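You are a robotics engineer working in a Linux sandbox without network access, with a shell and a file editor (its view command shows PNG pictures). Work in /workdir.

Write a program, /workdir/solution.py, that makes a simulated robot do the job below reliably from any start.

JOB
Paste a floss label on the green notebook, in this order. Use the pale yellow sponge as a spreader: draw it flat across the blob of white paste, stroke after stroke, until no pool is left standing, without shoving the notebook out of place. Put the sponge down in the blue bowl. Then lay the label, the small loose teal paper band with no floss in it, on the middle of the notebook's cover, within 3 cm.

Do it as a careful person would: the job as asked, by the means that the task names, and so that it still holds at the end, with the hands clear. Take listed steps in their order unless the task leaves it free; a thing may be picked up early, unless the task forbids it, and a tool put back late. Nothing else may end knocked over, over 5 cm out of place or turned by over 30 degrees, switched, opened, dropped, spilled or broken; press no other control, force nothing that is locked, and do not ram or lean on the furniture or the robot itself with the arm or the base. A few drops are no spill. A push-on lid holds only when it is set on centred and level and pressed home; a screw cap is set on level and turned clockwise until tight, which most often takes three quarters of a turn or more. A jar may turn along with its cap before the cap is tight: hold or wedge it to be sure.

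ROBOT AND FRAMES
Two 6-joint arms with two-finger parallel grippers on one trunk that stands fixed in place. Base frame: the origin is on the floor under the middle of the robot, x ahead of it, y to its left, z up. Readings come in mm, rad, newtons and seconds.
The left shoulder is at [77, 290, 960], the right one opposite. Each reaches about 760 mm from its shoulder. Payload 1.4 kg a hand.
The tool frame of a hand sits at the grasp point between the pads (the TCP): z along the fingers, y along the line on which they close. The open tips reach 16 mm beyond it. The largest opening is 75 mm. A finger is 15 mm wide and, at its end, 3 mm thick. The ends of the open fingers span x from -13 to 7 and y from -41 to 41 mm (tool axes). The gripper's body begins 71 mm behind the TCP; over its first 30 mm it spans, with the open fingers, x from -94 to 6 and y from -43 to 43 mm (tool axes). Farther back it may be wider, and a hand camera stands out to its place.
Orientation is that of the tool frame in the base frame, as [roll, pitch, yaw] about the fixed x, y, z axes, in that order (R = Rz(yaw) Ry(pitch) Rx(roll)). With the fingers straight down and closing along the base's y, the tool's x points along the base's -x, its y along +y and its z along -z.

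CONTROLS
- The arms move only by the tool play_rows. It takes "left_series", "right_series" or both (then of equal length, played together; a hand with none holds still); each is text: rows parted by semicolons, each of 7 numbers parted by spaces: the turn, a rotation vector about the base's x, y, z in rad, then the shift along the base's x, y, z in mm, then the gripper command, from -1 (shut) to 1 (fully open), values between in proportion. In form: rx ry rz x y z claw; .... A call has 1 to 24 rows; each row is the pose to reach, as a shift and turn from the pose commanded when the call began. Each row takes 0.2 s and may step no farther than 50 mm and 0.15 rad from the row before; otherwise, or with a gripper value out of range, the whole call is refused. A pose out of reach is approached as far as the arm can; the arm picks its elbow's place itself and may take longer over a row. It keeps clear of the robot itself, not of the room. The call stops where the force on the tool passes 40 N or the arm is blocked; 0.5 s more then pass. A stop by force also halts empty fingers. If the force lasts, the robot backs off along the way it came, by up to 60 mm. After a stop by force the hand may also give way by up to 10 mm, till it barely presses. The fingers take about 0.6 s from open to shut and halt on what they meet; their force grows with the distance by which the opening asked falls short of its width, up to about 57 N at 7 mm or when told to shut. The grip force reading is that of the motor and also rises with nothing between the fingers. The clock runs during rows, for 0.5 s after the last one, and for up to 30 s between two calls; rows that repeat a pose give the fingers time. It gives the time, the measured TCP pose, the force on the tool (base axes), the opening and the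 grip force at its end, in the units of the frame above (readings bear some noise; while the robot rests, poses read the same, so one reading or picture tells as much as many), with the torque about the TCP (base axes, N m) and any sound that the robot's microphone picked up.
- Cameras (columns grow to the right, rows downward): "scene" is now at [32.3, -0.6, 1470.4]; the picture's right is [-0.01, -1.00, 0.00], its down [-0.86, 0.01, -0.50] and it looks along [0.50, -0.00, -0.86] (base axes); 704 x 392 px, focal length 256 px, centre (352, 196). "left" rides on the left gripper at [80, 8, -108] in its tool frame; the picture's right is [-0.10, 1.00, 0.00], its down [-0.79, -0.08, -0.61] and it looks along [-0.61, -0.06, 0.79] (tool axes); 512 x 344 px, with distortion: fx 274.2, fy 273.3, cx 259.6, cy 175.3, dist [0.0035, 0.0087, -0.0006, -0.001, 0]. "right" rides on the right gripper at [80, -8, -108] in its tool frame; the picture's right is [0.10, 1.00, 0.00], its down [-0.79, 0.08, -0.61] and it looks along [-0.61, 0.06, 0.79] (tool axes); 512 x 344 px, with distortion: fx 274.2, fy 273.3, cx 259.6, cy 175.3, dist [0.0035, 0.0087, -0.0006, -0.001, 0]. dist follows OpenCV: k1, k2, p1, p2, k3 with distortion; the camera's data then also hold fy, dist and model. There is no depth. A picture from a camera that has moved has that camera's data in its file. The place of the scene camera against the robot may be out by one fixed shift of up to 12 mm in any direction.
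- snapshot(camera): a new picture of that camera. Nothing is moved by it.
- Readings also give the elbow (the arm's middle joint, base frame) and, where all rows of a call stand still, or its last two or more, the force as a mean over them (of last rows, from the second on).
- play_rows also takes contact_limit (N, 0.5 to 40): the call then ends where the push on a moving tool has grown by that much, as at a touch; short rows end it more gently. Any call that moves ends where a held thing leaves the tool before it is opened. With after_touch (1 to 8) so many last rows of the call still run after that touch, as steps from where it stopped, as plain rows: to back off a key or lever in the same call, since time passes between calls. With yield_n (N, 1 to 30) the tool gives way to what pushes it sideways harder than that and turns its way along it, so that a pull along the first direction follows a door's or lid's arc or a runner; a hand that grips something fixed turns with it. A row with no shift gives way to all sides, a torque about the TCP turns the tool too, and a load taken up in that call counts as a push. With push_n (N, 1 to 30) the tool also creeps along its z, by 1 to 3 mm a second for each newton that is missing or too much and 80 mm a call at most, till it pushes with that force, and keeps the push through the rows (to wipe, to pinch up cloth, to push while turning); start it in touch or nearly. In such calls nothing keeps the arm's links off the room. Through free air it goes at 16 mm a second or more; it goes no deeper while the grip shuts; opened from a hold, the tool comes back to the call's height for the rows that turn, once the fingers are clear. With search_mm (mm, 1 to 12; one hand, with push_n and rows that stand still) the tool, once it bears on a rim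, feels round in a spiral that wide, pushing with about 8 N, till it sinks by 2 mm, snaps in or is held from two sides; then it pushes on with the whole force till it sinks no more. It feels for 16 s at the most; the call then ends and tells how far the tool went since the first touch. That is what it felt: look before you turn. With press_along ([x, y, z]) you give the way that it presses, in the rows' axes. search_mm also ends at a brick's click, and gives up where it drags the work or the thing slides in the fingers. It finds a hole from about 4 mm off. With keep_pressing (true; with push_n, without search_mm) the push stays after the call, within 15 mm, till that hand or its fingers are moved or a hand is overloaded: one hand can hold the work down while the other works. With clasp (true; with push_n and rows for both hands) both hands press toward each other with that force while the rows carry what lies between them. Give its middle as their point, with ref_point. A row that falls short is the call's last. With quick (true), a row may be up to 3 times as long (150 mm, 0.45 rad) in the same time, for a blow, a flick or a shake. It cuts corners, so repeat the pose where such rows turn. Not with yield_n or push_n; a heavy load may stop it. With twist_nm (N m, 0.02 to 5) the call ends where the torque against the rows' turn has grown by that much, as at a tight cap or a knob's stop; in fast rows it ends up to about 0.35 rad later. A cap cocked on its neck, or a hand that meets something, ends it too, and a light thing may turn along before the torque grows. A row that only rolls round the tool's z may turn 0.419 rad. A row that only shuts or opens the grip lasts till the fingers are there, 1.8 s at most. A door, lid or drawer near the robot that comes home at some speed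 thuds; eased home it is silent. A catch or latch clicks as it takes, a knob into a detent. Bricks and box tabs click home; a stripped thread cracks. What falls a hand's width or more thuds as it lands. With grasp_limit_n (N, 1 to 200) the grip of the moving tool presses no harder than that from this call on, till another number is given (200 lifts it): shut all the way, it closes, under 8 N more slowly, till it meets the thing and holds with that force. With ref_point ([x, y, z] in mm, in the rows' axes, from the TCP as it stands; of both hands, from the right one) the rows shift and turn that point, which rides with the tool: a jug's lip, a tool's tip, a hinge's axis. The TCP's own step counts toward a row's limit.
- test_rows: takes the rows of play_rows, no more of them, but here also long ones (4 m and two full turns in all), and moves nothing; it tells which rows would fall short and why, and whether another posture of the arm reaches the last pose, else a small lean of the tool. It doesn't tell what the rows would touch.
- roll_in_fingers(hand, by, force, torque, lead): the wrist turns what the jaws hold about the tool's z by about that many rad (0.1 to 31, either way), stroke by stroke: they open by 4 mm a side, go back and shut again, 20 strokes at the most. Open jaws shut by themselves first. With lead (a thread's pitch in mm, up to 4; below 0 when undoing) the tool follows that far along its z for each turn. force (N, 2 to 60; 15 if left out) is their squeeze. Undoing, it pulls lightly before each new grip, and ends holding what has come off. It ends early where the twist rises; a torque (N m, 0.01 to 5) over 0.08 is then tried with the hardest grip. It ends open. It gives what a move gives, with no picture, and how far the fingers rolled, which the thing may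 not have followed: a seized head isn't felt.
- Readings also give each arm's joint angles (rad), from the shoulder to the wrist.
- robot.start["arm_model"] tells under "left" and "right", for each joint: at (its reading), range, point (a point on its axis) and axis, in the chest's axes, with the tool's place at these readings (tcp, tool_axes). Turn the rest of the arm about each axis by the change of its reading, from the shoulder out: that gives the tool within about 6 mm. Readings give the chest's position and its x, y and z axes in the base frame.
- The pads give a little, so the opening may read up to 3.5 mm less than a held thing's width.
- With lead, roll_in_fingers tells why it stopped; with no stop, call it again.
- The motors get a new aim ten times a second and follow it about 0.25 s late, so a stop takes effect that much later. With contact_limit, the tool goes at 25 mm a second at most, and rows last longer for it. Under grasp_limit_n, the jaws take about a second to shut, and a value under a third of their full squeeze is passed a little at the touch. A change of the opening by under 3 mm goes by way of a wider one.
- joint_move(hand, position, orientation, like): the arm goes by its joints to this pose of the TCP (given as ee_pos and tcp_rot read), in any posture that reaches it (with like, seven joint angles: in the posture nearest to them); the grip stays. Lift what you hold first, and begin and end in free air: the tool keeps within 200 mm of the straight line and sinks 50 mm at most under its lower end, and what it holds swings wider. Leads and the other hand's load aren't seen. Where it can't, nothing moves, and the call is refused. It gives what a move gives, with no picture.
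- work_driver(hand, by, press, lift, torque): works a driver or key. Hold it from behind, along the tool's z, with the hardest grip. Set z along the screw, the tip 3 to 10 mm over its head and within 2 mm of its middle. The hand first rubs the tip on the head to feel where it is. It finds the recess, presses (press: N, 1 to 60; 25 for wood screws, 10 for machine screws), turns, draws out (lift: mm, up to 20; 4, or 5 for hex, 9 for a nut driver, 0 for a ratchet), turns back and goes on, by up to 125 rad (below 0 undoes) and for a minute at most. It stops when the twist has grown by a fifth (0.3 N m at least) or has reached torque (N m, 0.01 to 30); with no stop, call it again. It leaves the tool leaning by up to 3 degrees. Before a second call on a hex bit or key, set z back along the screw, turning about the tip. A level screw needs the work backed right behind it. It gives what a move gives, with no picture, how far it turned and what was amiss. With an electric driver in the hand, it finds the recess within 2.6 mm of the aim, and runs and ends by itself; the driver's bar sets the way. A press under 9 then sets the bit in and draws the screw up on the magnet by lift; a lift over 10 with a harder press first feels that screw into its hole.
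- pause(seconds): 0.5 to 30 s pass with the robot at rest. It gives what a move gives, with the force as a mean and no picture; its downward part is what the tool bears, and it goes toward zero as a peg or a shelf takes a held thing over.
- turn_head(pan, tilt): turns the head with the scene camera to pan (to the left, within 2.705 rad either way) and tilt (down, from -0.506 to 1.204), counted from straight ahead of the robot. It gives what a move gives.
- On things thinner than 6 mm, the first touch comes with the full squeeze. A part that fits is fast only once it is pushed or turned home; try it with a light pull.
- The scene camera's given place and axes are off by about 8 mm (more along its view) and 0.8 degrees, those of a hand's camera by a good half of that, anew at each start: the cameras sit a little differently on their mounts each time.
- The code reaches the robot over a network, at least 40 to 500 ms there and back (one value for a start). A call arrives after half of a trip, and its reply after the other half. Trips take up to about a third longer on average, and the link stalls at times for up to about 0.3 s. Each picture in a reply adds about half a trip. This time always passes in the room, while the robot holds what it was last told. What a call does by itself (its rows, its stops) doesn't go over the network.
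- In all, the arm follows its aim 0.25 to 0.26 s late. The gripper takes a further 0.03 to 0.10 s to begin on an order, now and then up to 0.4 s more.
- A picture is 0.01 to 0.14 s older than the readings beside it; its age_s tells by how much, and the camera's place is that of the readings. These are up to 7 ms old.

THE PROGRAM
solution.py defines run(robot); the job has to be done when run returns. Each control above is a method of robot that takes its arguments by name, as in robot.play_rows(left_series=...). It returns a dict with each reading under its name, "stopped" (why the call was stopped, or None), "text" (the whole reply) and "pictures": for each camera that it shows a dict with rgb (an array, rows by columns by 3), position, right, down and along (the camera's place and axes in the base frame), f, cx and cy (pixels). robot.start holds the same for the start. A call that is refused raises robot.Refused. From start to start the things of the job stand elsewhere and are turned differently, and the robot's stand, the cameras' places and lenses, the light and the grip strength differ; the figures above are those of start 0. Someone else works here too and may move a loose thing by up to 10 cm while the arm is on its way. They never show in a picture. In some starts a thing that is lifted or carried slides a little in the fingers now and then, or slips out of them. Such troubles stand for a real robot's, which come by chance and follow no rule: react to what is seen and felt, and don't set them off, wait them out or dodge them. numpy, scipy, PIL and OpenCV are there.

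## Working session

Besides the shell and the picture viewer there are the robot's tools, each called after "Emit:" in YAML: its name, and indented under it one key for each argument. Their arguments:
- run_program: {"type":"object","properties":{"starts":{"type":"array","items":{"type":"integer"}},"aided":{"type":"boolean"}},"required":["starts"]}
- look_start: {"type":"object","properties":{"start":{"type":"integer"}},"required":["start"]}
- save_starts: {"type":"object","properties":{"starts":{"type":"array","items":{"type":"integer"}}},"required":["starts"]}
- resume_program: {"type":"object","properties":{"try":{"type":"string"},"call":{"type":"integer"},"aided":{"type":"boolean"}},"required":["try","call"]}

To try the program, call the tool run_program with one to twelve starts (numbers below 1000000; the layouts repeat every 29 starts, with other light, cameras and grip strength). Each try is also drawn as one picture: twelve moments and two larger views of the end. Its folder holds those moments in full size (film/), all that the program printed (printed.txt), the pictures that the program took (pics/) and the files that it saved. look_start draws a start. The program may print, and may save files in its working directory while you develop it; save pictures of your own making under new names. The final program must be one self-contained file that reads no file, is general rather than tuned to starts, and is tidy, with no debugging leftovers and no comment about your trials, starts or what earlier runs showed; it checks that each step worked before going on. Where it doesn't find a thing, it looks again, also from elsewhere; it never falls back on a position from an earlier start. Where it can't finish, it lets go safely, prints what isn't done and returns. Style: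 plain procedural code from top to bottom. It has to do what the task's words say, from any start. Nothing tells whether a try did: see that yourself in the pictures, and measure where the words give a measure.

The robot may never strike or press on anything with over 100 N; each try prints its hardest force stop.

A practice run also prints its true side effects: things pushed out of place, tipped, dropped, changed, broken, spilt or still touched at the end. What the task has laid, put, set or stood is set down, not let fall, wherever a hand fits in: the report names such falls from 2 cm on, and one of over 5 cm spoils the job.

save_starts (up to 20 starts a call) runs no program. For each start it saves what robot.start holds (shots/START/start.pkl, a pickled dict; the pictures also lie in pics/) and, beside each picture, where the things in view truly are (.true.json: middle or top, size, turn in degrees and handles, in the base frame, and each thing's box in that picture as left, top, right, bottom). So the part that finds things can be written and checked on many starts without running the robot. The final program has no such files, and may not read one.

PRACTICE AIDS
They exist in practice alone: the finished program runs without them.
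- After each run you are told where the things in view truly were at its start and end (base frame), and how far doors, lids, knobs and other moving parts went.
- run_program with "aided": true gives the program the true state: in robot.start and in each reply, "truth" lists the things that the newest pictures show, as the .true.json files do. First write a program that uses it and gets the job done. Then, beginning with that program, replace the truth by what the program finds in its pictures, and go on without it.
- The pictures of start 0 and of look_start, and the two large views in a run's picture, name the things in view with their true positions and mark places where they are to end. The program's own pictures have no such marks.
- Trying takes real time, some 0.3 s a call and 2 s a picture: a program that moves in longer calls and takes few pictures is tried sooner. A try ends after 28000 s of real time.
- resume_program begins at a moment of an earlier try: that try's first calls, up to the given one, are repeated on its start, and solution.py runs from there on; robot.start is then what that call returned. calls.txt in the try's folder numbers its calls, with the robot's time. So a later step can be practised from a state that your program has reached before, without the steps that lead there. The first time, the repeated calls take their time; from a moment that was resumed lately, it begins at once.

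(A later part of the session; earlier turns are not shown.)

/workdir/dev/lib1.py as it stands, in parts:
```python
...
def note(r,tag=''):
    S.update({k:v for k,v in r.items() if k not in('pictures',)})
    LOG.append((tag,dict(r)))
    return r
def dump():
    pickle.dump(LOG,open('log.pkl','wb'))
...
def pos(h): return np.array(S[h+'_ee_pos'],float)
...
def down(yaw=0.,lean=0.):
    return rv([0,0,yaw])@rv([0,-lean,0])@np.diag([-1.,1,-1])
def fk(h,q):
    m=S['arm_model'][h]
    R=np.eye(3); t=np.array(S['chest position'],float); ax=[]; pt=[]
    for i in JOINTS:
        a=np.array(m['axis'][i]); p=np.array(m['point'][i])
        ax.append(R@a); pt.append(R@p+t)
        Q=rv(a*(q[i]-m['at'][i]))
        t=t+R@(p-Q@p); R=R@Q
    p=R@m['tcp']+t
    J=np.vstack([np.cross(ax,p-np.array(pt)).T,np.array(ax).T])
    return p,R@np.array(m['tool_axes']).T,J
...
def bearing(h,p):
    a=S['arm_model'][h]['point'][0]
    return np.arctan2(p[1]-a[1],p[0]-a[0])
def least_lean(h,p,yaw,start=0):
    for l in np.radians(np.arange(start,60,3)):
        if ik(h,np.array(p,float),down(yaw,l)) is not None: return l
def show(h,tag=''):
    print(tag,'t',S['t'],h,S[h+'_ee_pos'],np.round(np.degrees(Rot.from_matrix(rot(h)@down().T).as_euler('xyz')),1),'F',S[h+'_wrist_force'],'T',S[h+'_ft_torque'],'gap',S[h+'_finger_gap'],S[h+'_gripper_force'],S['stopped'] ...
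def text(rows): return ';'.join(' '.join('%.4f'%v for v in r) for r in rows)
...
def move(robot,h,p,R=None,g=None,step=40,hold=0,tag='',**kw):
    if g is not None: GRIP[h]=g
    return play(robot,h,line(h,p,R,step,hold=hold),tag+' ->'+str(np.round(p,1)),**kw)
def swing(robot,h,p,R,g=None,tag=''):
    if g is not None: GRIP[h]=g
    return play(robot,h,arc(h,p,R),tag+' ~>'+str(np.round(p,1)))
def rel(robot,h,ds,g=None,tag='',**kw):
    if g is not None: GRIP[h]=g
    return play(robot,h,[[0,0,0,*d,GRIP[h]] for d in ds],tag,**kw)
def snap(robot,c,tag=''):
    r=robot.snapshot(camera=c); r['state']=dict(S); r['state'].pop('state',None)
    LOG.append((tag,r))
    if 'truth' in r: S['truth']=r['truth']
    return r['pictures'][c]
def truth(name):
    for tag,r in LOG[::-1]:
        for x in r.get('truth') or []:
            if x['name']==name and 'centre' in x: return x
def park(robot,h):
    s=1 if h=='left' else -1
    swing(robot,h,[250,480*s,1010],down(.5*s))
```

```bash
cd /workdir; cat > dev/vis0.py <<'E'
import numpy as np, cv2
from scipy import ndimage as ndi
from scipy.optimize import least_squares
from scipy.spatial.transform import Rotation as Rot
def rv(v): return cv2.Rodrigues(np.asarray(v,float))[0]
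def vec(R): return Rot.from_matrix(R).as_rotvec()
def cam_of(pic):
    R=np.array([pic['right'],pic['down'],pic['along']],float).T
    u,_,v=np.linalg.svd(R)
    K=np.array([[pic['f'],0,pic['cx']],[0,pic.get('fy',pic['f']),pic['cy']],[0,0,1.]])
    return dict(R=u@v,t=np.array(pic['position'],float),K=K,d=np.array(pic.get('dist',np.zeros(5)),float))
def project(c,P):
    X=(np.asarray(P,float).reshape(-1,3)-c['t'])@c['R']
    x=X[:,0]/np.maximum(X[:,2],1); y=X[:,1]/np.maximum(X[:,2],1); r=np.minimum(x*x+y*y,2)
    k1,k2,p1,p2,k3=c['d']; s=1+r*(k1+r*(k2+r*k3))
    return np.c_[x*s+2*p1*x*y+p2*(r+2*x*x),y*s+p1*(r+2*y*y)+2*p2*x*y]@c['K'][:2,:2]+c['K'][:2,2]
def rays(c,uv):
    n=cv2.undistortPoints(np.asarray(uv,float).reshape(-1,1,2),c['K'],c['d']).reshape(-1,2)
    return np.c_[n,np.ones(len(n))]@c['R'].T
def on_plane(c,uv,z):
    d=rays(c,uv); return c['t']+d*((z-c['t'][2])/np.minimum(d[:,2],-1e-3))[:,None]
def chroma(rgb):
    L=np.log(cv2.GaussianBlur(rgb.astype(np.float32),(0,0),.7)+8)
    v=L.mean(2); a=L[...,1]-L[...,0]; b=L[...,1]-L[...,2]
    m=(v>np.percentile(v,65))&(rgb.max(2)<253)
    return a-np.median(a[m]),b-np.median(b[m]),v-np.median(v[m])
def cover_points(pic):
    a,b,v=chroma(pic['rgb'])
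    m=((a>.2)&(b>.1)&(v>-1.6)).astype(np.uint8)
    m=cv2.morphologyEx(m,cv2.MORPH_OPEN,np.ones((3,3),np.uint8))
    n,lab,st,_=cv2.connectedComponentsWithStats(m)
    k=1+np.argmax(st[1:,4])
    return lab==k,a,b,v
def edges(c,pic,Rn,pn,reach,feat,half=(74,105)):
    a,b,v=feat
    P=[];N=[];I=[]
    for i,(ax,sg) in enumerate([(0,1),(0,-1),(1,1),(1,-1)]):
        s=np.arange(-half[1-ax]+6,half[1-ax]-5,2.)
        q=np.zeros((len(s),3)); q[:,ax]=sg*half[ax]; q[:,1-ax]=s
        P.append(q); n=np.zeros_like(q); n[:,ax]=sg; N.append(n); I+=[i]*len(s)
    P=np.vstack(P);N=np.vstack(N);I=np.array(I)
    T=np.cross(N,[0,0,1])
    u=project(c,P@Rn.T+pn); t=project(c,(P+T)@Rn.T+pn)-u; o=project(c,(P+N)@Rn.T+pn)-u
    n=np.c_[t[:,1],-t[:,0]]; n/=np.linalg.norm(n,axis=1)[:,None]+1e-9; n*=np.sign((n*o).sum(1))[:,None]
    s=np.arange(-reach-4,reach+4.1,.5)
    U=(u[:,None]+s[None,:,None]*n[:,None]).astype(np.float32)
    g=lambda im: cv2.remap(im,U[...,0],U[...,1],cv2.INTER_LINEAR,borderValue=np.nan)
    A=g(a); V=g(v); E=np.exp(V)
    out=[];ok=[]
    for k in range(len(P)):
        e=E[k]; ins=(A[k]>.15)&(V[k]>-1.6)
        d=np.nan_to_num(np.gradient(e))
        cand=[j for j in range(8,len(s)-8) if ins[j-7:j-3].all() and d[j]>=d[j-1] and d[j]>d[j+1] and e[j+5]>e[j-5]*1.25 and A[k,j+6]<.6*A[k,j-6]]
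        if not cand: ok.append(False); out.append(u[k]); continue
        j=max(cand,key=lambda j:d[j]); w=np.maximum(d[j-3:j+4],0)
        ok.append(True); out.append(u[k]+n[k]*(w@s[j-3:j+4]/w.sum()))
    ok=np.array(ok)
    return P[ok],np.array(out)[ok],n[ok],I[ok]
def fit_cover(pic,z=772,half=(74,105)):
    c=cam_of(pic); m,a,b,v=cover_points(pic)
    cs=max(cv2.findContours(m.astype(np.uint8),cv2.RETR_EXTERNAL,cv2.CHAIN_APPROX_NONE)[0],key=len)[:,0].astype(float)
    W=on_plane(c,cs,z)
    (x,y),(w,h),ang=cv2.minAreaRect(W[:,:2].astype(np.float32))
    H,Wd=m.shape
    dark=ndi.minimum_filter(v,5)<-1.35
    keep=(cs[:,0]>2)&(cs[:,1]>2)&(cs[:,0]<Wd-3)&(cs[:,1]<H-3)
    br=ndi.maximum_filter(v,7)>-.45
    keep&=br[cs[:,1].astype(int),cs[:,0].astype(int)]
    D=rays(c,cs[keep])
    def res(p,p0):
        R=rv([p[3],p[4],0])@rv([0,0,p[5]])
        o=(c['t']-p[:3])@R; d=D@R; q=o+d*(-o[2]/d[:,2])[:,None]
        e=np.abs(q[:,:2])-half
        return np.r_[e.max(1),(p[2]-z)/5,p[3:5]*15]
    best=None
    for an in (ang,ang+90):
        p0=np.array([x,y,z,0,0,np.radians(an)])
        s=least_squares(res,p0,args=(p0,),loss='cauchy',f_scale=3,x_scale=[1,1,1,.01,.01,.01])
        if best is None or s.cost<best.cost: best=s
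    p=best.x
    for reach in (5,2):
        P,U,N,I=edges(c,pic,rv([p[3],p[4],0])@rv([0,0,p[5]]),p[:3],reach,(a,b,v),half)
        def r2(p):
            R=rv([p[3],p[4],0])@rv([0,0,p[5]])
            return np.r_[((project(c,P@R.T+p[:3])-U)*N).sum(1),(p[2]-z)/30,p[3:5]*3]
        s=least_squares(r2,p,loss='cauchy',f_scale=.4,x_scale=[1,1,1,.01,.01,.01]); p=s.x
    good=np.abs(s.fun[:-3])<.7
    return p,np.bincount(I[good],minlength=4),np.sqrt(np.mean(s.fun[:-3][good]**2)),U,good
E
cat > dev/t2.py <<'E'
import sys,pickle; sys.path.insert(0,'dev')
from vis0 import *
np.set_printoptions(suppress=True,linewidth=200,precision=1)
OUT=[]
for s in [0,1,8,9,26]:
    L=pickle.load(open(f'runs/005_start{s}/log.pkl','rb'))
    ims=[]
    for tag,r in L:
        if tag not in('nb','scene'): continue
        h,pic=list(r['pictures'].items())[0]
        nb=[x for x in r['truth'] if x['name']=='pattern notebook'][0]
        p,cnt,rms,U,good=fit_cover(pic)
        yaw=np.radians(nb['yaw']); 
        dy=(p[5]-yaw+np.pi/2)%np.pi-np.pi/2
        Ra=rv([p[3],p[4],0])@rv([0,0,yaw+dy]); Rt=rv([0,0,yaw]); pt=np.array(nb['centre'])+[0,0,6]+Rt@[3.5,0,0]
        E=Rt@Ra.T   # true = E (read - p) + pt
        if h=='scene':
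            print('scene',p[:3]-pt,np.degrees(vec(E)),cnt,rms); continue
        st=r['state']; tcp=np.array(st[h+'_ee_pos']); R=Rot.from_euler('xyz',st[h+'_tcp_rot']).as_matrix()
        e=E@(tcp-p[:3])+pt-tcp
        if s in(1,9): print(s,h[0],cnt,'%.2f'%rms,'tcp err',e,'rot base',np.degrees(vec(E)),'tool',np.degrees(vec(E))@R,np.degrees(st[h+'_joint angles'])[[0,1,3,4,5,6]].round())
        OUT.append(dict(s=s,h=h,cnt=cnt,rms=rms,e=e,E=E,st=st,p=p,pt=pt,pic=pic))
        im=pic['rgb'].copy()
        for u,g in zip(U,good): im[int(round(u[1])),int(round(u[0]))]=(255,0,0) if g else (0,0,255)
        ims.append(im)
    if s==9: cv2.imwrite('pics/h.png',np.vstack([np.hstack(ims[i:i+3]) for i in (0,3,14,17)])[...,::-1])
pickle.dump(OUT,open('dev/cal.pkl','wb'))
E
python3 dev/t2.py
```

```text
scene [-5.7 15.8  6.7] [-0.   5.   0.6] [ 98 100  68  68] 0.15042337607004702
scene [-2.2 -1.8  0.1] [-0.7  0.2 -0.7] [ 96 100  69  69] 0.15482253787789016
1 r [44 59  0 61] 0.21 tcp err [13.7  6.4 -0.5] rot base [ 0.5 -0.5  1.1] tool [-0.5 -0.7 -1. ] [48. 44. 69. 47. 93.  7.]
1 r [97 42 46 47] 0.25 tcp err [10.   9.2 -0.2] rot base [ 0.4 -1.7  1.2] tool [ 0.2 -1.6 -1.4] [ 43.  10. 113.  33.  91.   3.]
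1 r [81 10 30 69] 0.21 tcp err [2.2 8.6 3. ] rot base [-0.2 -1.9  1. ] tool [ 0.8 -1.3 -1.5] [35. 30. 66. 60. 89. -4.]
1 r [94 36 35 33] 0.25 tcp err [15.3  9.5 -3.8] rot base [ 1.1 -1.9  0.9] tool [ 0.1 -2.1 -1. ] [ 48.   8. 118.  29.  92.   5.]
1 r [87  0 58 69] 0.21 tcp err [0.3 5.2 4.1] rot base [-0.3 -2.3  0.9] tool [ 1.4 -0.7 -1.9] [ 32.  45.  70.  37.  74. -29.]
1 r [66 19 35 69] 0.28 tcp err [ 2.9 20.9 -5.5] rot base [-1.4 -2.7 -0.3] tool [ 2.7 -1.1 -0.9] [45. 25. 74. 56. 91.  3.]
1 r [18 84  0 69] 0.15 tcp err [ 0.   2.8 -3.5] rot base [ 0.4 -2.5  1.3] tool [-1.1 -2.5 -0.9] [ 51.  53.  39.  74. 111.  55.]
1 r [66 92  0 46] 0.23 tcp err [19.6  8.9 -6.2] rot base [ 0.9 -0.4  1.6] tool [-0.9 -0.8 -1.4] [45. 34. 70. 64. 94. 18.]
1 r [0 0 0 0] nan tcp err [-71.6 149.8  -0. ] rot base [ 0.  -0.  63.7] tool [-33.8  -0.3 -54. ] [ 21.  43.  56.  70.  60. -69.]
1 r [64 32 18 69] 0.29 tcp err [ 1.6 20.9 -5.6] rot base [-1.5 -2.9 -0.4] tool [ 2.8 -1.6 -0.9] [44. 24. 72. 58. 94.  9.]
1 r [25 71  0 69] 0.17 tcp err [2.5 5.6 2.3] rot base [ 0.8 -2.3  1.3] tool [-1.4 -2.2 -0.9] [ 44.  64.  25.  79. 104.  49.]
1 r [84 15 39 63] 0.23 tcp err [3.6 8.4 1.7] rot base [ 0.  -1.6  1. ] tool [ 0.6 -1.2 -1.3] [41. 27. 83. 48. 90. -1.]
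1 r [10 78  8 69] 0.11 tcp err [ 6.8  3.  -0.7] rot base [ 0.2 -1.1  0.8] tool [-0.7 -0.9 -0.6] [ 46.  59.  41.  72. 103.  61.]
1 r [66 82  6 69] 0.23 tcp err [5.9 7.7 1.4] rot base [ 0.2 -1.6  1.2] tool [ 0.4 -1.3 -1.4] [45. 32. 92. 33. 91.  1.]
1 l [0 0 0 0] nan tcp err [54.5 66.4 -0. ] rot base [-0. -0. 24.] tool [-10.1  -0.1 -21.7] [ 43.  23. 106.  27.  95.  12.]
1 l [ 2 99 24 60] 0.10 tcp err [0.6 2.7 0.1] rot base [ 0.6 -2.2  3.5] tool [-2.5 -1.6 -2.9] [29. 19. 91. 54. 91.  1.]
1 l [ 8 50 67  0] 0.11 tcp err [122.  -34.4 -36.5] rot base [ -0.5   1.7 -89. ] tool [51.6  1.4 72.5] [ 25.   3. 132.  10.  88.  -3.]
1 l [0 0 0 0] nan tcp err [ 207.9 -138.6    0. ] rot base [-0.  -0.  36.9] tool [ -8.9   0.3 -35.8] [ 27.  46.  51.  70.  86. -19.]
1 l [ 7 65  1 69] 0.13 tcp err [-5.8  2.6  1.1] rot base [ 0.7 -2.9  4.6] tool [-2.8 -2.6 -3.9] [ 27.  28. 101.  33.  92.   8.]
1 l [61 85  0 60] 0.20 tcp err [1.5 1.2 2.2] rot base [-0.4 -2.1  3.2] tool [-0.3 -1.9 -3.4] [ 40.  37.  84.  46. 111.  58.]
1 l [ 1 99 52 69] 0.17 tcp err [ 6.3  0.7 -2.1] rot base [ 0.7 -1.8  3.7] tool [-3.  -0.5 -2.8] [ 28.   4. 108.  49.  82. -23.]
1 l [  1 100  63  69] 0.15 tcp err [4.3 9.  1.5] rot base [ 1.5 -0.   2.9] tool [-1.8  1.5 -2.3] [  6.  15.  87.  66.  63. -65.]
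1 l [ 0 86 67 50] 0.08 tcp err [1.7 9.5 7.3] rot base [ 1.3 -1.9  3.2] tool [-2.6  0.2 -2.9] [ 26.  51.  57.  67.  85. -37.]
1 l [ 2 78 52 30] 0.22 tcp err [2.5 4.5 5.5] rot base [ 1.5 -2.3  3. ] tool [-2.8  0.1 -2.9] [ 24.  37.  80.  61.  89. -34.]
1 l [44 66  0 66] 0.21 tcp err [-3.1  2.7  2.5] rot base [-0.5 -1.9  3.2] tool [-0.6 -1.8 -3.2] [ 38.  44.  65.  54. 108.  46.]
1 l [ 8 44 57  0] 0.12 tcp err [  47.7 -100.2  -40.3] rot base [-11.1   0.8  80.4] tool [-20.1  -6.3 -78.4] [ 22.  22. 106.  32.  83. -19.]
1 l [62 78  0 69] 0.20 tcp err [4.  1.9 0.9] rot base [-0.8 -1.9  3.1] tool [-0.4 -1.7 -3.4] [ 44.  32.  83.  49. 114.  57.]
1 l [ 2 87 12 69] 0.11 tcp err [2.2 7.  6.4] rot base [ 0.9 -1.9  2.7] tool [-2.3 -0.1 -2.5] [ 32.  49.  53.  73.  89. -28.]
scene [-2.2  8.2 36.1] [0.2 5.6 1.5] [ 82 100  69  69] 0.1823885325840165
scene [-1.4  8.4 -5.8] [ 1.   5.6 -1.5] [100  97  68  68] 0.18231995832723985
9 r [0 0 0 0] nan tcp err [351.2 198.8   0. ] rot base [ 0.  0. 15.] tool [ -7.    0.2 -13.2] [ 49.  10. 122.  20.  94.   8.]
9 r [12 51  0 63] 0.12 tcp err [72.2 99.   1.2] rot base [ -2.3  -0.8 -88.8] tool [25.4  1.7 85.1] [41. 41. 62. 61. 91.  2.]
9 r [0 0 0 0] nan tcp err [235.  -18.1   0. ] rot base [ -0.  -0. -69.] tool [20.4 -0.4 65.9] [47. 24. 98. 41. 92.  7.]
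9 r [0 0 0 0] nan tcp err [160.7 123.8   0. ] rot base [ 0.   0.  33.1] tool [ -7.9   0.1 -32.1] [47. 34. 81. 52. 96. 25.]
9 r [0 0 0 0] nan tcp err [236.2 -89.3  -0. ] rot base [  0.    0.  -88.8] tool [28.9  0.9 84. ] [ 38.  39.  47.  76.  85. -17.]
9 r [0 0 0 0] nan tcp err [150.7 -23.1   0. ] rot base [ -0.  -0. -70.] tool [34.5 -0.5 60.9] [ 35.  17. 103.  31.  89.  -1.]
9 r [ 3 73 67 58] 0.11 tcp err [ 7.  13.6 -2.1] rot base [-0.5 -0.7  1.5] tool [ 0.3 -0.1 -1.7] [ 32.  27.  78.  58.  85. -16.]
9 r [0 0 0 0] nan tcp err [225.1 139.8  -0. ] rot base [-0.  -0.  14.2] tool [ -6.3   0.1 -12.7] [ 43.  32.  85.  38. 100.  23.]
9 r [25 92 68 66] 0.17 tcp err [-1.7 13.  -0.8] rot base [-0.8 -0.9  1.2] tool [ 0.7  0.6 -1.4] [ 33.  60.  40.  70.  81. -47.]
9 r [59  0  0  1] 0.13 tcp err [-50.8 195.6   0.2] rot base [  0.2   0.2 -86. ] tool [32.7 -0.8 79.5] [ 31.  19. 109.  32.  78. -29.]
9 r [ 2 99 65 69] 0.16 tcp err [-1.5 18.   0.2] rot base [-0.8 -1.3  1.1] tool [ 1.   0.4 -1.6] [ 25.  27.  74.  63.  73. -46.]
9 r [ 31 100  69  69] 0.18 tcp err [-0.8 14.4 -0.4] rot base [-0.8 -1.   1. ] tool [ 0.9  0.5 -1.3] [ 31.  49.  40.  83.  82. -44.]
9 r [0 0 0 0] nan tcp err [-108.5   59.4   -0. ] rot base [ 0.  -0.  74.5] tool [-24.7   0.6 -70.3] [35. 50. 60. 51. 87. -8.]
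9 r [49 43  0 69] 0.08 tcp err [ 93.1  96.4 -63. ] rot base [ -1.6   0.2 -88.9] tool [48.3  1.1 74.6] [ 43.   9. 107.  34. 100.  15.]
9 l [100   2   7  62] 0.09 tcp err [ 1.7  3.6 -8.7] rot base [3.2 2.1 0.5] tool [-1.7  3.4  0.2] [30. 34. 82. 42. 90.  0.]
9 l [90  2 24 52] 0.13 tcp err [ 3.6  5.7 -7. ] rot base [2.9 2.4 0.1] tool [-1.3  3.5  0.3] [32. 34. 81. 50. 90.  1.]
9 l [ 0  3  0 69] 0.08 tcp err [ -96.3 -330.4   11.4] rot base [-0.2  2.3 87.6] tool [-42.2   2.6 -76.8] [ 21.  -3. 140.  13.  86.  -7.]
9 l [ 0 76  0 57] 0.10 tcp err [-39.8 -60.7   4.3] rot base [-1.4  3.7 89.3] tool [-36.3   0.2 -81.6] [ 27.  30.  90.  43.  70. -47.]
9 l [0 0 0 0] nan tcp err [124.8 -20.   -0. ] rot base [  0.    0.  -54.8] tool [29.1  0.5 46.5] [ 47.  16. 104.  33. 108.  32.]
9 l [ 10 100  61   1] 0.09 tcp err [  7.8  -3.8 -15.3] rot base [ 0.3  3.7 -0.9] tool [ 2.9  2.4 -0.7] [ 10.   9. 111.  35.  68. -40.]
9 l [0 0 0 0] nan tcp err [83.3 63.6  0. ] rot base [ 0.  -0.  67.8] tool [-32.3  -0.7 -59.6] [ 40.  22.  87.  50. 109.  41.]
9 l [ 0 32  0  0] 0.07 tcp err [-151.8 2633.4    1.3] rot base [  0.   0. -86.] tool [18.6 -1.3 83.9] [ 24.  29.  70.  69.  86. -22.]
9 l [100   8   1  69] 0.10 tcp err [  7.8   1.2 -15. ] rot base [ 0.5  3.8 -1.2] tool [ 3.3  2.2 -0.5] [ 17.   9. 103.  46.  69. -42.]
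9 l [87  1  3 30] 0.08 tcp err [  6.3  -5.4 -10.5] rot base [ 1.7  3.2 -0.1] tool [ 1.2  3.5 -0.2] [ 19.  25.  99.  42.  83. -26.]
9 l [0 0 0 0] nan tcp err [260.6 542.2  -0. ] rot base [ -0.    0.  -84.2] tool [37.3 -1.  75.6] [ 15.  29.  98.  43.  66. -68.]
9 l [28  0  0 67] 0.10 tcp err [126.4 -58.4   4.5] rot base [  3.2  -0.9 -89.6] tool [17.4  3.5 87.9] [ 23.  30.  63.  79.  80. -48.]
9 l [96  4  3 53] 0.08 tcp err [  2.6   1.3 -10.7] rot base [ 1.8  3.1 -0.6] tool [1.3 3.4 0. ] [ 21.  16. 106.  34.  79. -25.]
9 l [0 0 0 2] 0.00 tcp err [-12.3  18.5  -0. ] rot base [ 0.  -0.   3.1] tool [-0.3 -0.  -3.1] [28. 58. 42. 75. 89. -4.]
scene [ 0.8 -4.9 24.8] [ 0.4  5.6 -0.1] [100 100  69  69] 0.23932557433982113
numpy/_core/fromnumeric.py:3860: RuntimeWarning: Mean of empty slice.
  return _methods._mean(a, axis=axis, dtype=dtype,
numpy/_core/_methods.py:144: RuntimeWarning: invalid value encountered in scalar divide
  ret = ret.dtype.type(ret / rcount)
```

View /workdir/pics/h.png

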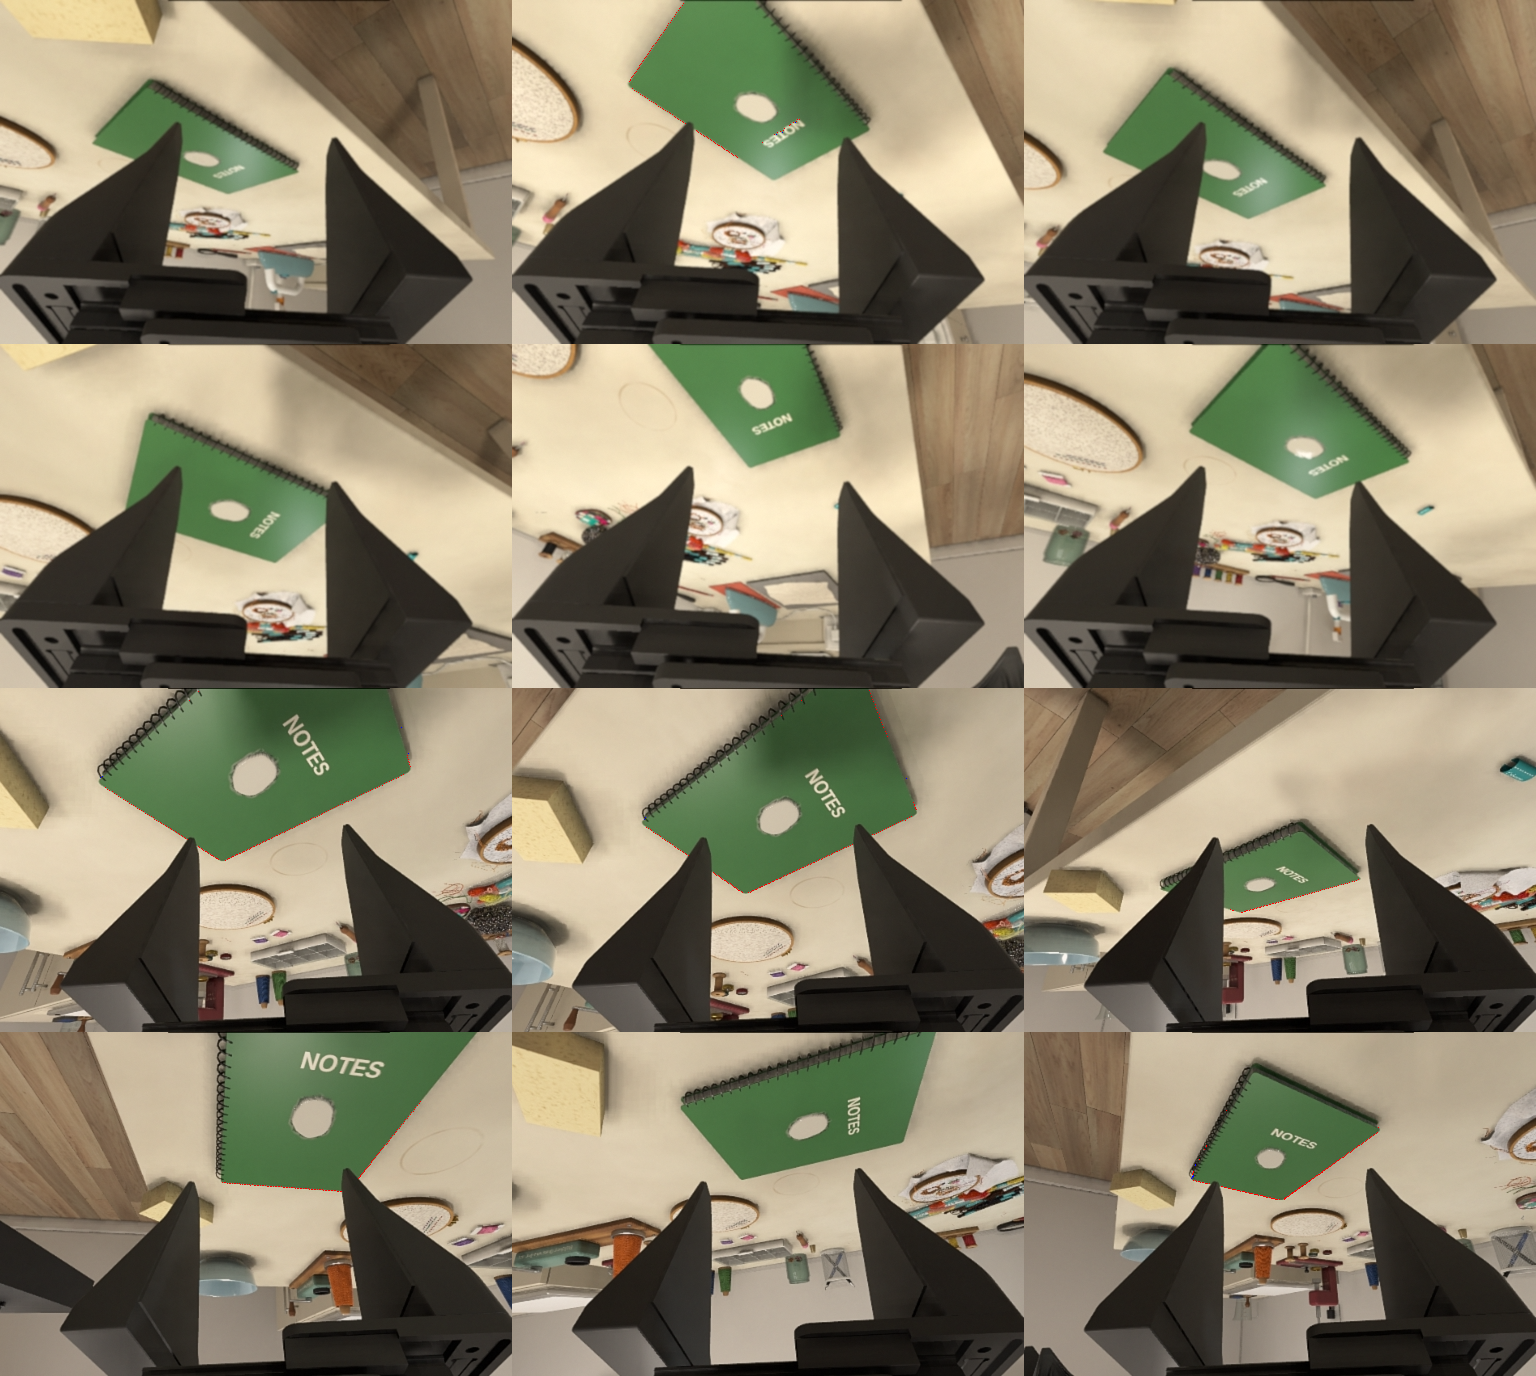

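```bash
cd /workdir; python3 - <<'E'
s=open('dev/lib1.py').read()
s=s.replace("def show(h,tag=''):\n    print(","OUT=open('out.txt','w',buffering=1)\ndef say(*a): print(*a,file=OUT)\ndef show(h,tag=''):\n    say(")
open('dev/lib1.py','w').write(s)
E
cat > dev/e3.py <<'E'
def sponge_pose():
    t=truth('dabbing sponge'); c=np.array(t['corners']); e=c[1]-c[0]; f=c[2]-c[1]
    if np.linalg.norm(f)>np.linalg.norm(e): e=f
    return np.array(t['centre']),np.arctan2(e[1],e[0])
def run(robot):
    note(robot.start,'start')
    park(robot,'left'); park(robot,'right')
    note(robot.turn_head(pan=0,tilt=1.0),'head')
    snap(robot,'scene','scene')
    h='right'
    nb=np.array(truth('pattern notebook')['centre'])
    sp,yaw=sponge_pose(); b=bearing(h,sp)
    yaw=b+(yaw-b+np.pi/2)%np.pi-np.pi/2
    bn=bearing(h,nb)
    lean=least_lean(h,nb+[0,0,60],bn)
    say('lean',np.degrees(lean),'yaw',np.degrees(yaw))
    R=down(yaw,lean)
    swing(robot,h,sp+[0,0,110],R); snap(robot,h)
    move(robot,h,sp+[0,0,50],R); snap(robot,h)
    move(robot,h,sp+[0,0,25],R); snap(robot,h)
    r=rel(robot,h,[(0,0,-2*i) for i in range(1,24)],contact_limit=5,tag='touch'); say(r['text'][:300]); snap(robot,h)
    z0=pos(h)[2]
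    rel(robot,h,[(0,0,0)]*2,tag='hold')
    for i in range(3): rel(robot,h,[(0,0,-2)]*2,tag='down2')
    for i in range(8): rel(robot,h,[(0,0,2)]*2,tag='up2')
    move(robot,h,[*sp[:2],z0+11],R); snap(robot,h)
    for w in (46,42,38,34):
        rel(robot,h,[(0,0,0)]*3,g=w/37.5-1,tag='grip%d'%w); snap(robot,h)
    rel(robot,h,[(0,0,20),(0,0,50),(0,0,70)],tag='lift'); snap(robot,h); snap(robot,'scene')
    R=down(bn,lean)
    swing(robot,h,nb+[0,0,80],R); snap(robot,h); snap(robot,'scene')
    dump()
E
cat dev/lib1.py dev/e3.py > solution.py
cat > dev/mont.py <<'E'
import sys,glob
from PIL import Image, ImageDraw
# usage: mont.py run cam [first last cols crop scale]
d,cam=sys.argv[1:3]; a=sys.argv[3:]
f=sorted(x for c in cam.split(',') for x in glob.glob(f'runs/{d}/pics/*_{c}.png'))
f=f[int(a[0]) if a else 1:(int(a[1]) or None) if len(a)>1 else None]
cols=int(a[2]) if len(a)>2 else 3
crop=tuple(map(int,a[3].split(','))) if len(a)>3 and a[3]!='-' else None
k=float(a[4]) if len(a)>4 else 1
ims=[]
for x in f:
    im=Image.open(x).convert('RGB')
    if crop: im=im.crop(crop)
    im=im.resize((int(im.width*k),int(im.height*k)),Image.BICUBIC)
    ImageDraw.Draw(im).text((3,3),x.split('/')[-1][:-4],fill=(255,0,0)); ims.append(im)
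w=max(i.width for i in ims); h=max(i.height for i in ims)
W=Image.new('RGB',(w*cols,h*((len(ims)+cols-1)//cols)))
for i,im in enumerate(ims): W.paste(im,(w*(i%cols),h*(i//cols)))
W.save('pics/h.png'); print(len(ims),W.size)
E
```

```text
(no output)
```

Emit:
run_program:
  starts: [1]
  aided: true

```text
start 1: the program crashed; ended at 37 s after 37 calls; force stops 0; side effects: sponge is still touched; picture: runs/006_start1/film.png
truly, at the start (base frame, mm): dabbing sponge middle [432.0, -203.0, 774.0]; water bowl top [514.0, -400.0, 765.0], turned -155.0 degrees; empty skein band middle [432.0, 453.0, 763.0], turned 115.0 degrees; pattern notebook middle [497.0, 63.0, 766.0], turned -97.0 degrees; water bowl middle [514.0, -400.0, 788.0], turned -155.0 degrees; floss cone middle [665.0, -320.0, 824.0], turned -90.0 degrees
truly, at the end (base frame, mm): dabbing sponge middle [433.0, -201.0, 841.0]; water bowl top [514.0, -400.0, 765.0], turned -155.0 degrees; empty skein band middle [432.0, 453.0, 763.0], turned 115.0 degrees; pattern notebook middle [497.0, 63.0, 766.0], turned -97.0 degrees; water bowl middle [514.0, -400.0, 788.0], turned -155.0 degrees; floss cone middle [665.0, -320.0, 824.0], turned -90.0 degrees; practice hoop middle [690.0, -148.0, 765.0], turned -70.0 degrees; winder chuck middle [665.0, -430.0, 806.0], turned to 0.0 degrees (shut 0.0, open 360.0); empty spool middle [780.0, -305.0, 780.0], turned -90.0 degrees; empty spool middle [765.0, -350.0, 780.0], turned -90.0 degrees; winder crank middle [634.0, -530.0, 823.0], turned to 0.0 degrees (shut 0.0, open 360.0); floss bobbin middle [850.0, -150.0, 763.0], turned -65.0 degrees; floss bobbin middle [855.0, -205.0, 763.0], turned -105.0 degrees
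truly, parts that move: winder crank turns from 0 (shut) to 360 (open) degrees: 0 at the start, 0 to 0 on the way, 0 at the end; winder chuck turns from 0 (shut) to 360 (open) degrees: 0 at the start, 0 to 0 on the way, 0 at the end
Traceback (most recent call last):
  File "solution.py", line 119, in run
    swing(robot,h,nb+[0,0,80],R); snap(robot,h); snap(robot,'scene')
    ~~~~~^^^^^^^^^^^^^^^^^^^^^^^
  File "solution.py", line 73, in swing
    return play(robot,h,arc(h,p,R),tag+' ~>'+str(np.round(p,1)))
                        ~~~^^^^^^^
  File "solution.py", line 62, in arc
    P=[fk(h,q0+(q1-q0)*i/n)[:2] for i in range(n+1)]
                ~~^~~
TypeError: unsupported operand type(s) for -: 'NoneType' and 'float'
```

```bash
cd /workdir; d=$(ls runs|tail -1); echo $d; cat runs/$d/out.txt; python3 dev/mont.py $d right 1 0 3; tail -5 runs/$d/calls.txt
```

```text
006_start1
 ~>[ 250  480 1010] t 2.8 left [249.9, 478.5, 1010.3] [ 0.2  0.  28.6] F [-2.8, -4.2, -3.2] T [0.06, 0.0, 0.02] gap 74.9 0.0 None
 ~>[ 250 -480 1010] t 5.2 right [248.9, -480.9, 1005.6] [ -0.2   0.6 -28.9] F [1.2, -0.1, -1.0] T [-0.06, 0.0, -0.04] gap 75.1 0.1 None
lean 21.0 yaw -12.439562018846518
 ~>[ 432. -203.  884.] t 9.2 right [434.1, -202.0, 894.1] [  0.7 -21.9 -12.3] F [0.3, -0.3, 2.9] T [-0.01, 0.05, 0.12] gap 75.1 0.0 None
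 ->[ 432. -203.  824.] t 10.2 right [434.2, -201.7, 824.2] [ -0.1 -21.2 -12.2] F [0.0, 0.1, 3.7] T [0.0, 0.12, 0.04] gap 75.1 0.0 None
 ->[ 432. -203.  799.] t 11.1 right [430.3, -204.0, 796.4] [ -0.2 -20.8 -12.6] F [-3.6, -0.6, 2.6] T [-0.07, 0.08, 0.03] gap 75.1 0.0 None
touch t 14.9 right [431.3, -202.4, 774.1] [ -0.  -21.  -12.5] F [-0.5, 0.8, 0.6] T [0.01, 0.0, -0.01] gap 75.1 0.1 stopped in row 16 (right hand): the force on the tool changed by as much as was asked; the commanded pose now lies on the row's line, as far along as the tool got
t: 14.9
left_ee_pos: [249.7, 478.4, 1010.3]
left_tcp_rot: [3.138, 0.0, -2.643]
left_wrist_force: [-0.1, 0.1, -0.5]
left_ft_torque: [0.01, 0.02, -0.04]
left_finger_gap: 74.9
left_gripper_force: 0.1
left_joint angles: [-0.716, 0.122, 0.0, 1.576, 1.443, 1.574, -0.216]
left_elbow: [98.1, 336.1, 1222.0]

hold t 16.0 right [431.4, -202.4, 774.1] [ -0.  -21.  -12.5] F [-1.0, 0.3, 0.9] T [0.03, -0.01, 0.0] gap 75.1 0.1 None
down2 t 16.9 right [431.3, -202.2, 774.0] [ -0.  -21.  -12.5] F [-1.1, 0.3, 2.3] T [0.01, 0.02, 0.04] gap 75.1 0.0 None
down2 t 17.9 right [431.3, -202.3, 773.9] [ -0.  -21.  -12.5] F [-1.8, -0.7, 2.5] T [0.05, 0.01, -0.02] gap 75.1 0.1 None
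down2 t 18.8 right [431.4, -202.4, 773.9] [ -0.  -21.  -12.5] F [-0.6, -0.9, 4.0] T [0.08, 0.01, 0.02] gap 75.0 0.0 None
up2 t 19.8 right [431.4, -202.6, 773.9] [ -0.  -21.  -12.5] F [-1.5, -0.8, 3.3] T [0.07, 0.0, 0.0] gap 75.0 0.0 None
up2 t 20.8 right [431.4, -202.6, 774.0] [ -0.  -21.  -12.5] F [-0.5, -0.5, 1.8] T [0.06, -0.03, 0.03] gap 75.0 0.0 None
up2 t 21.7 right [431.4, -202.6, 774.0] [ -0.  -21.  -12.5] F [-1.3, 0.3, 0.4] T [0.05, -0.09, 0.02] gap 75.1 0.2 None
up2 t 22.7 right [431.4, -202.6, 774.1] [ -0.  -21.  -12.5] F [-0.5, -0.2, 0.3] T [0.02, -0.05, 0.0] gap 75.1 0.2 None
up2 t 23.7 right [431.4, -202.6, 774.2] [ -0.  -21.  -12.5] F [-0.1, -0.2, -1.3] T [0.03, -0.08, -0.02] gap 75.1 0.1 None
up2 t 24.6 right [430.6, -203.1, 774.2] [ -0.2 -20.8 -12.5] F [0.3, 0.5, -1.8] T [0.06, -0.12, 0.01] gap 75.1 0.0 None
up2 t 25.6 right [427.7, -203.8, 774.9] [ -0.5 -20.2 -12.3] F [0.6, -0.2, -2.9] T [0.01, -0.02, 0.0] gap 75.1 0.0 None
up2 t 26.6 right [427.5, -203.9, 777.7] [ -0.5 -20.3 -12.4] F [0.4, -0.1, -2.6] T [-0.01, -0.06, -0.05] gap 75.1 0.0 None
 ->[ 432.  -203.   785.1] t 27.3 right [432.3, -202.4, 785.3] [ -0.  -21.  -12.5] F [-0.8, -0.3, -2.9] T [-0.02, -0.06, 0.01] gap 75.1 0.1 None
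grip46 t 29.0 right [432.8, -202.5, 786.6] [  0.1 -21.1 -12.5] F [0.0, -0.3, 0.5] T [0.01, -0.05, -0.01] gap 46.1 1.4 None
grip42 t 31.2 right [432.9, -201.9, 787.5] [ -0.  -21.  -12.5] F [-3.8, -1.6, -0.6] T [-0.01, -0.1, -0.01] gap 40.9 2.1 None
grip38 t 33.0 right [434.1, -202.5, 788.0] [  0.  -21.3 -12.6] F [1.8, 0.3, -2.1] T [0.02, 0.02, 0.02] gap 36.8 2.8 None
grip34 t 34.7 right [434.0, -201.4, 788.7] [  0.2 -21.2 -12.5] F [0.2, 0.7, -1.5] T [0.03, 0.0, -0.01] gap 32.3 3.6 None
lift t 36.5 right [433.5, -202.5, 855.8] [  0.2 -20.9 -12.6] F [2.0, 1.4, -1.8] T [-0.03, -0.01, -0.05] gap 32.2 3.5 None
10 (1536, 1376)
33 34.7 s play_rows
34 34.8 s snapshot
35 36.5 s play_rows
36 36.5 s snapshot
37 36.6 s snapshot
```

View /workdir/pics/h.png

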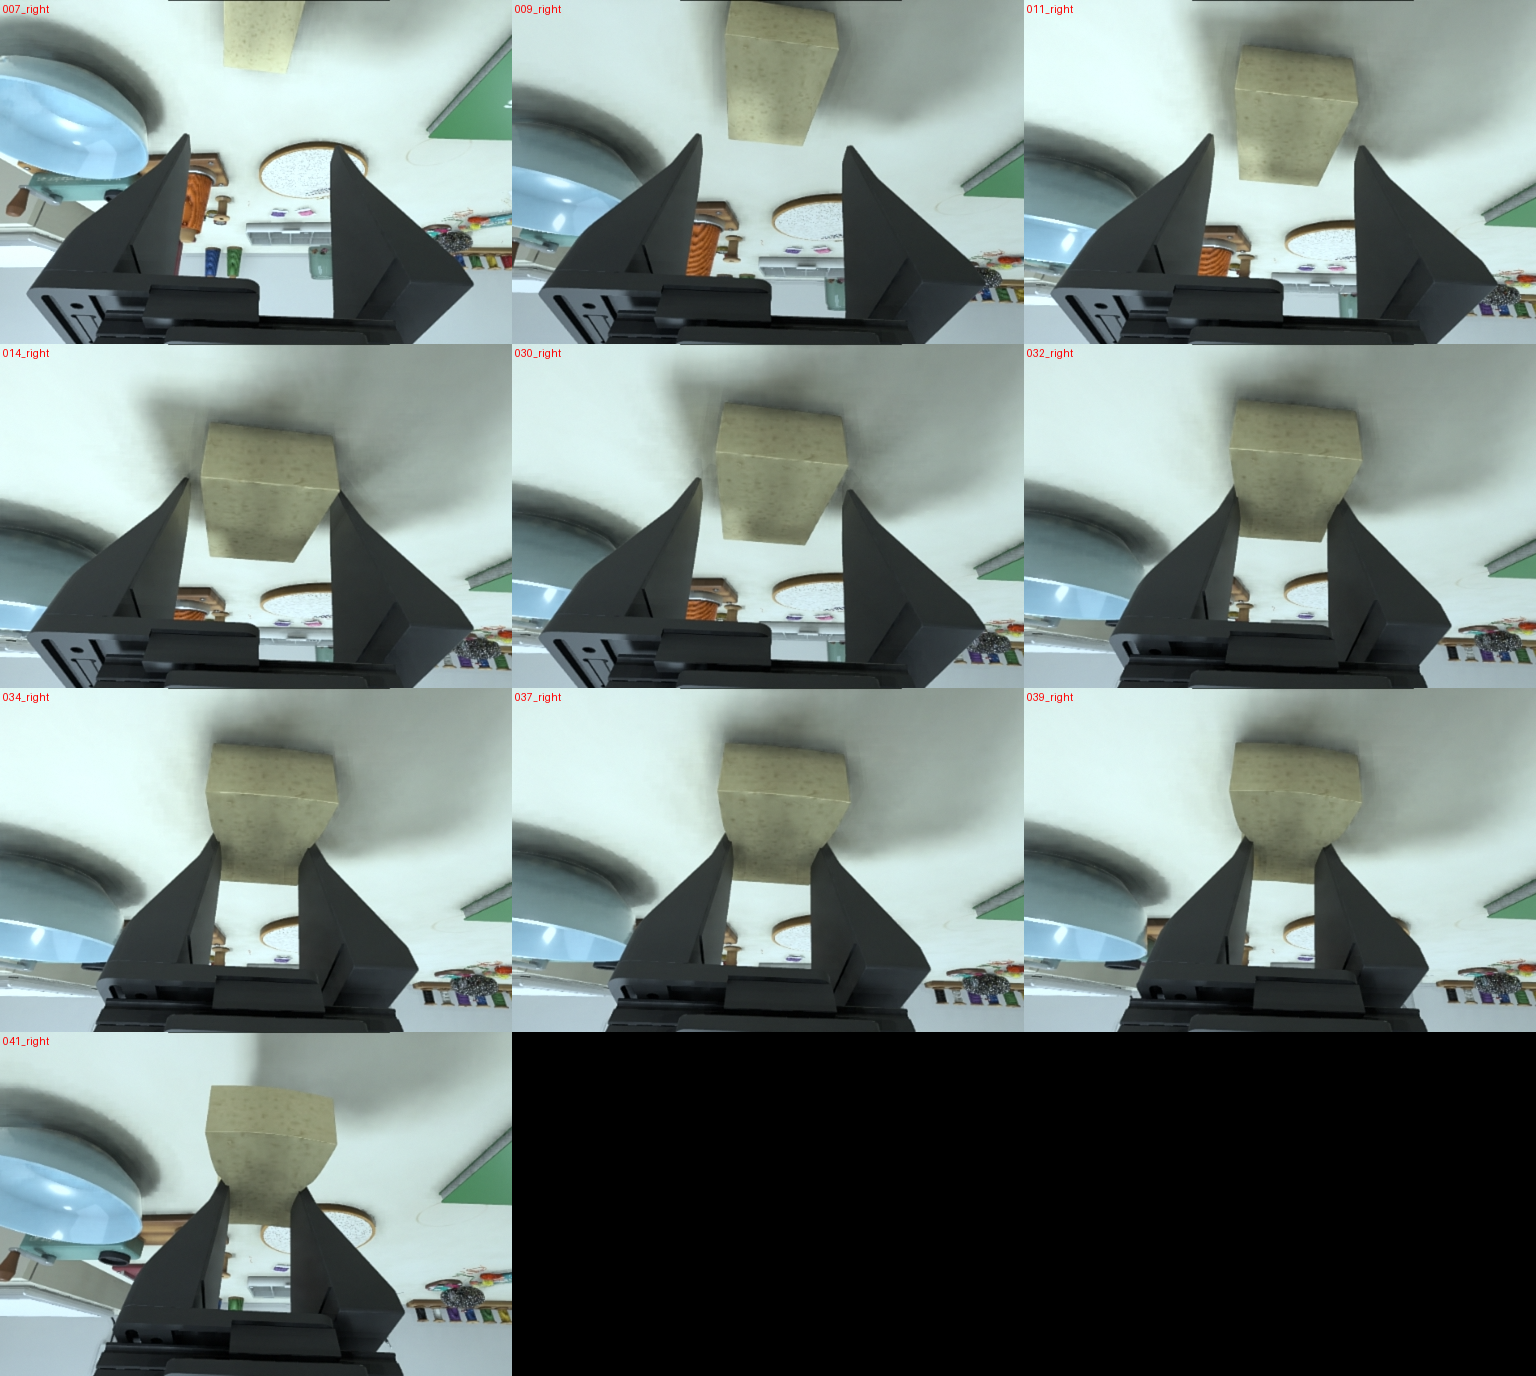

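```bash
cd /workdir; cat > dev/e3.py <<'E'
def sponge_pose():
    t=truth('dabbing sponge'); c=np.array(t['corners']); e=c[1]-c[0]; f=c[2]-c[1]
    if np.linalg.norm(f)>np.linalg.norm(e): e=f
    return np.array(t['centre']),np.arctan2(e[1],e[0])
def tr(robot):
    snap(robot,'right'); t=truth('dabbing sponge'); n=truth('pattern notebook')
    say('   sponge',t['centre'],[c[2] for c in t['corners']],t['top_z'],'nb',n['centre'],n['yaw'])
def run(robot):
    note(robot.start,'start')
    park(robot,'left'); park(robot,'right')
    note(robot.turn_head(pan=0,tilt=1.0),'head')
    snap(robot,'scene','scene')
    h='right'
    nb=np.array(truth('pattern notebook')['centre'])
    sp,yaw=sponge_pose(); b=bearing(h,sp)
    yaw=b+(yaw-b+np.pi/2)%np.pi-np.pi/2
    bn=bearing(h,nb)
    lean=least_lean(h,nb+[0,0,80],bn)
    say('lean',np.degrees(lean),'yaw',np.degrees(yaw))
    R=down(yaw,lean)
    sp=sp-12*np.array([np.cos(yaw),np.sin(yaw),0])
    swing(robot,h,sp+[0,0,110],R)
    move(robot,h,sp+[0,0,25],R)
    r=rel(robot,h,[(0,0,-2*i) for i in range(1,24)],contact_limit=5,tag='touch')
    z0=pos(h)[2]
    move(robot,h,[*sp[:2],z0+10],R)
    move(robot,h,[*sp[:2],z0+10],R)
    rel(robot,h,[(0,0,0)]*3,g=32/37.5-1,tag='grip'); tr(robot)
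    rel(robot,h,[(0,0,20),(0,0,50),(0,0,70)],tag='lift'); tr(robot)
    R=down(bn,lean)
    u=np.array([np.cos(bn),np.sin(bn),0]); v=np.array([-u[1],u[0],0])
    c=nb-12*u
    swing(robot,h,c+[0,0,80]-50*v,R); tr(robot)
    move(robot,h,c+[0,0,55]-50*v,R); tr(robot)
    for i in range(7):
        rel(robot,h,[(0,0,-2),(0,0,-4)],tag='dn'); tr(robot)
        if truth('dabbing sponge')['centre'][2]<787.5: break
    rel(robot,h,[(0,0,-2),(0,0,-4)],tag='dn'); tr(robot)
    for k in range(4):
        sg=1-2*(k%2)
        rel(robot,h,[v*sg*10*i for i in range(1,11)],tag='stroke'); tr(robot)
    rel(robot,h,[(0,0,20),(0,0,40)],tag='lift')
    rel(robot,h,[-u*25*i+[0,0,10*i] for i in range(1,4)],tag='back'); tr(robot); snap(robot,'scene')
    dump()
E
cat dev/lib1.py dev/e3.py > solution.py
```

```text
(no output)
```

Emit:
run_program:
  starts: [1]
  aided: true

```text
start 1: the program ran to its end; ended at 43 s after 45 calls; force stops 0; side effects: sponge is still touched; picture: runs/007_start1/film.png
truly, at the start (base frame, mm): dabbing sponge middle [432.0, -203.0, 774.0]; water bowl top [514.0, -400.0, 765.0], turned -155.0 degrees; empty skein band middle [432.0, 453.0, 763.0], turned 115.0 degrees; pattern notebook middle [497.0, 63.0, 766.0], turned -97.0 degrees; water bowl middle [514.0, -400.0, 788.0], turned -155.0 degrees; floss cone middle [665.0, -320.0, 824.0], turned -90.0 degrees
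truly, at the end (base frame, mm): dabbing sponge middle [472.0, -11.0, 839.0]; empty skein band middle [432.0, 453.0, 763.0], turned 115.0 degrees; pattern notebook middle [497.0, 63.0, 766.0], turned -97.0 degrees; practice hoop middle [690.0, -148.0, 765.0], turned -70.0 degrees; floss cone middle [665.0, -320.0, 824.0], turned -90.0 degrees; tiger embroidery hoop middle [764.0, 251.0, 767.0], turned -90.0 degrees; floss bobbin middle [850.0, -150.0, 763.0], turned -65.0 degrees; linen cloth middle [736.0, 284.0, 764.0]; empty spool middle [780.0, -305.0, 780.0], turned -90.0 degrees; floss bobbin middle [855.0, -205.0, 763.0], turned -105.0 degrees
truly, parts that move: winder crank turns from 0 (shut) to 360 (open) degrees: 0 at the start, 0 to 0 on the way, 0 at the end; winder chuck turns from 0 (shut) to 360 (open) degrees: 0 at the start, 0 to 0 on the way, 0 at the end; hoop thumb screw turns from -360 (shut) to 360 (open) degrees: -0 at the start, -0 to -0 on the way, -0 at the end
```

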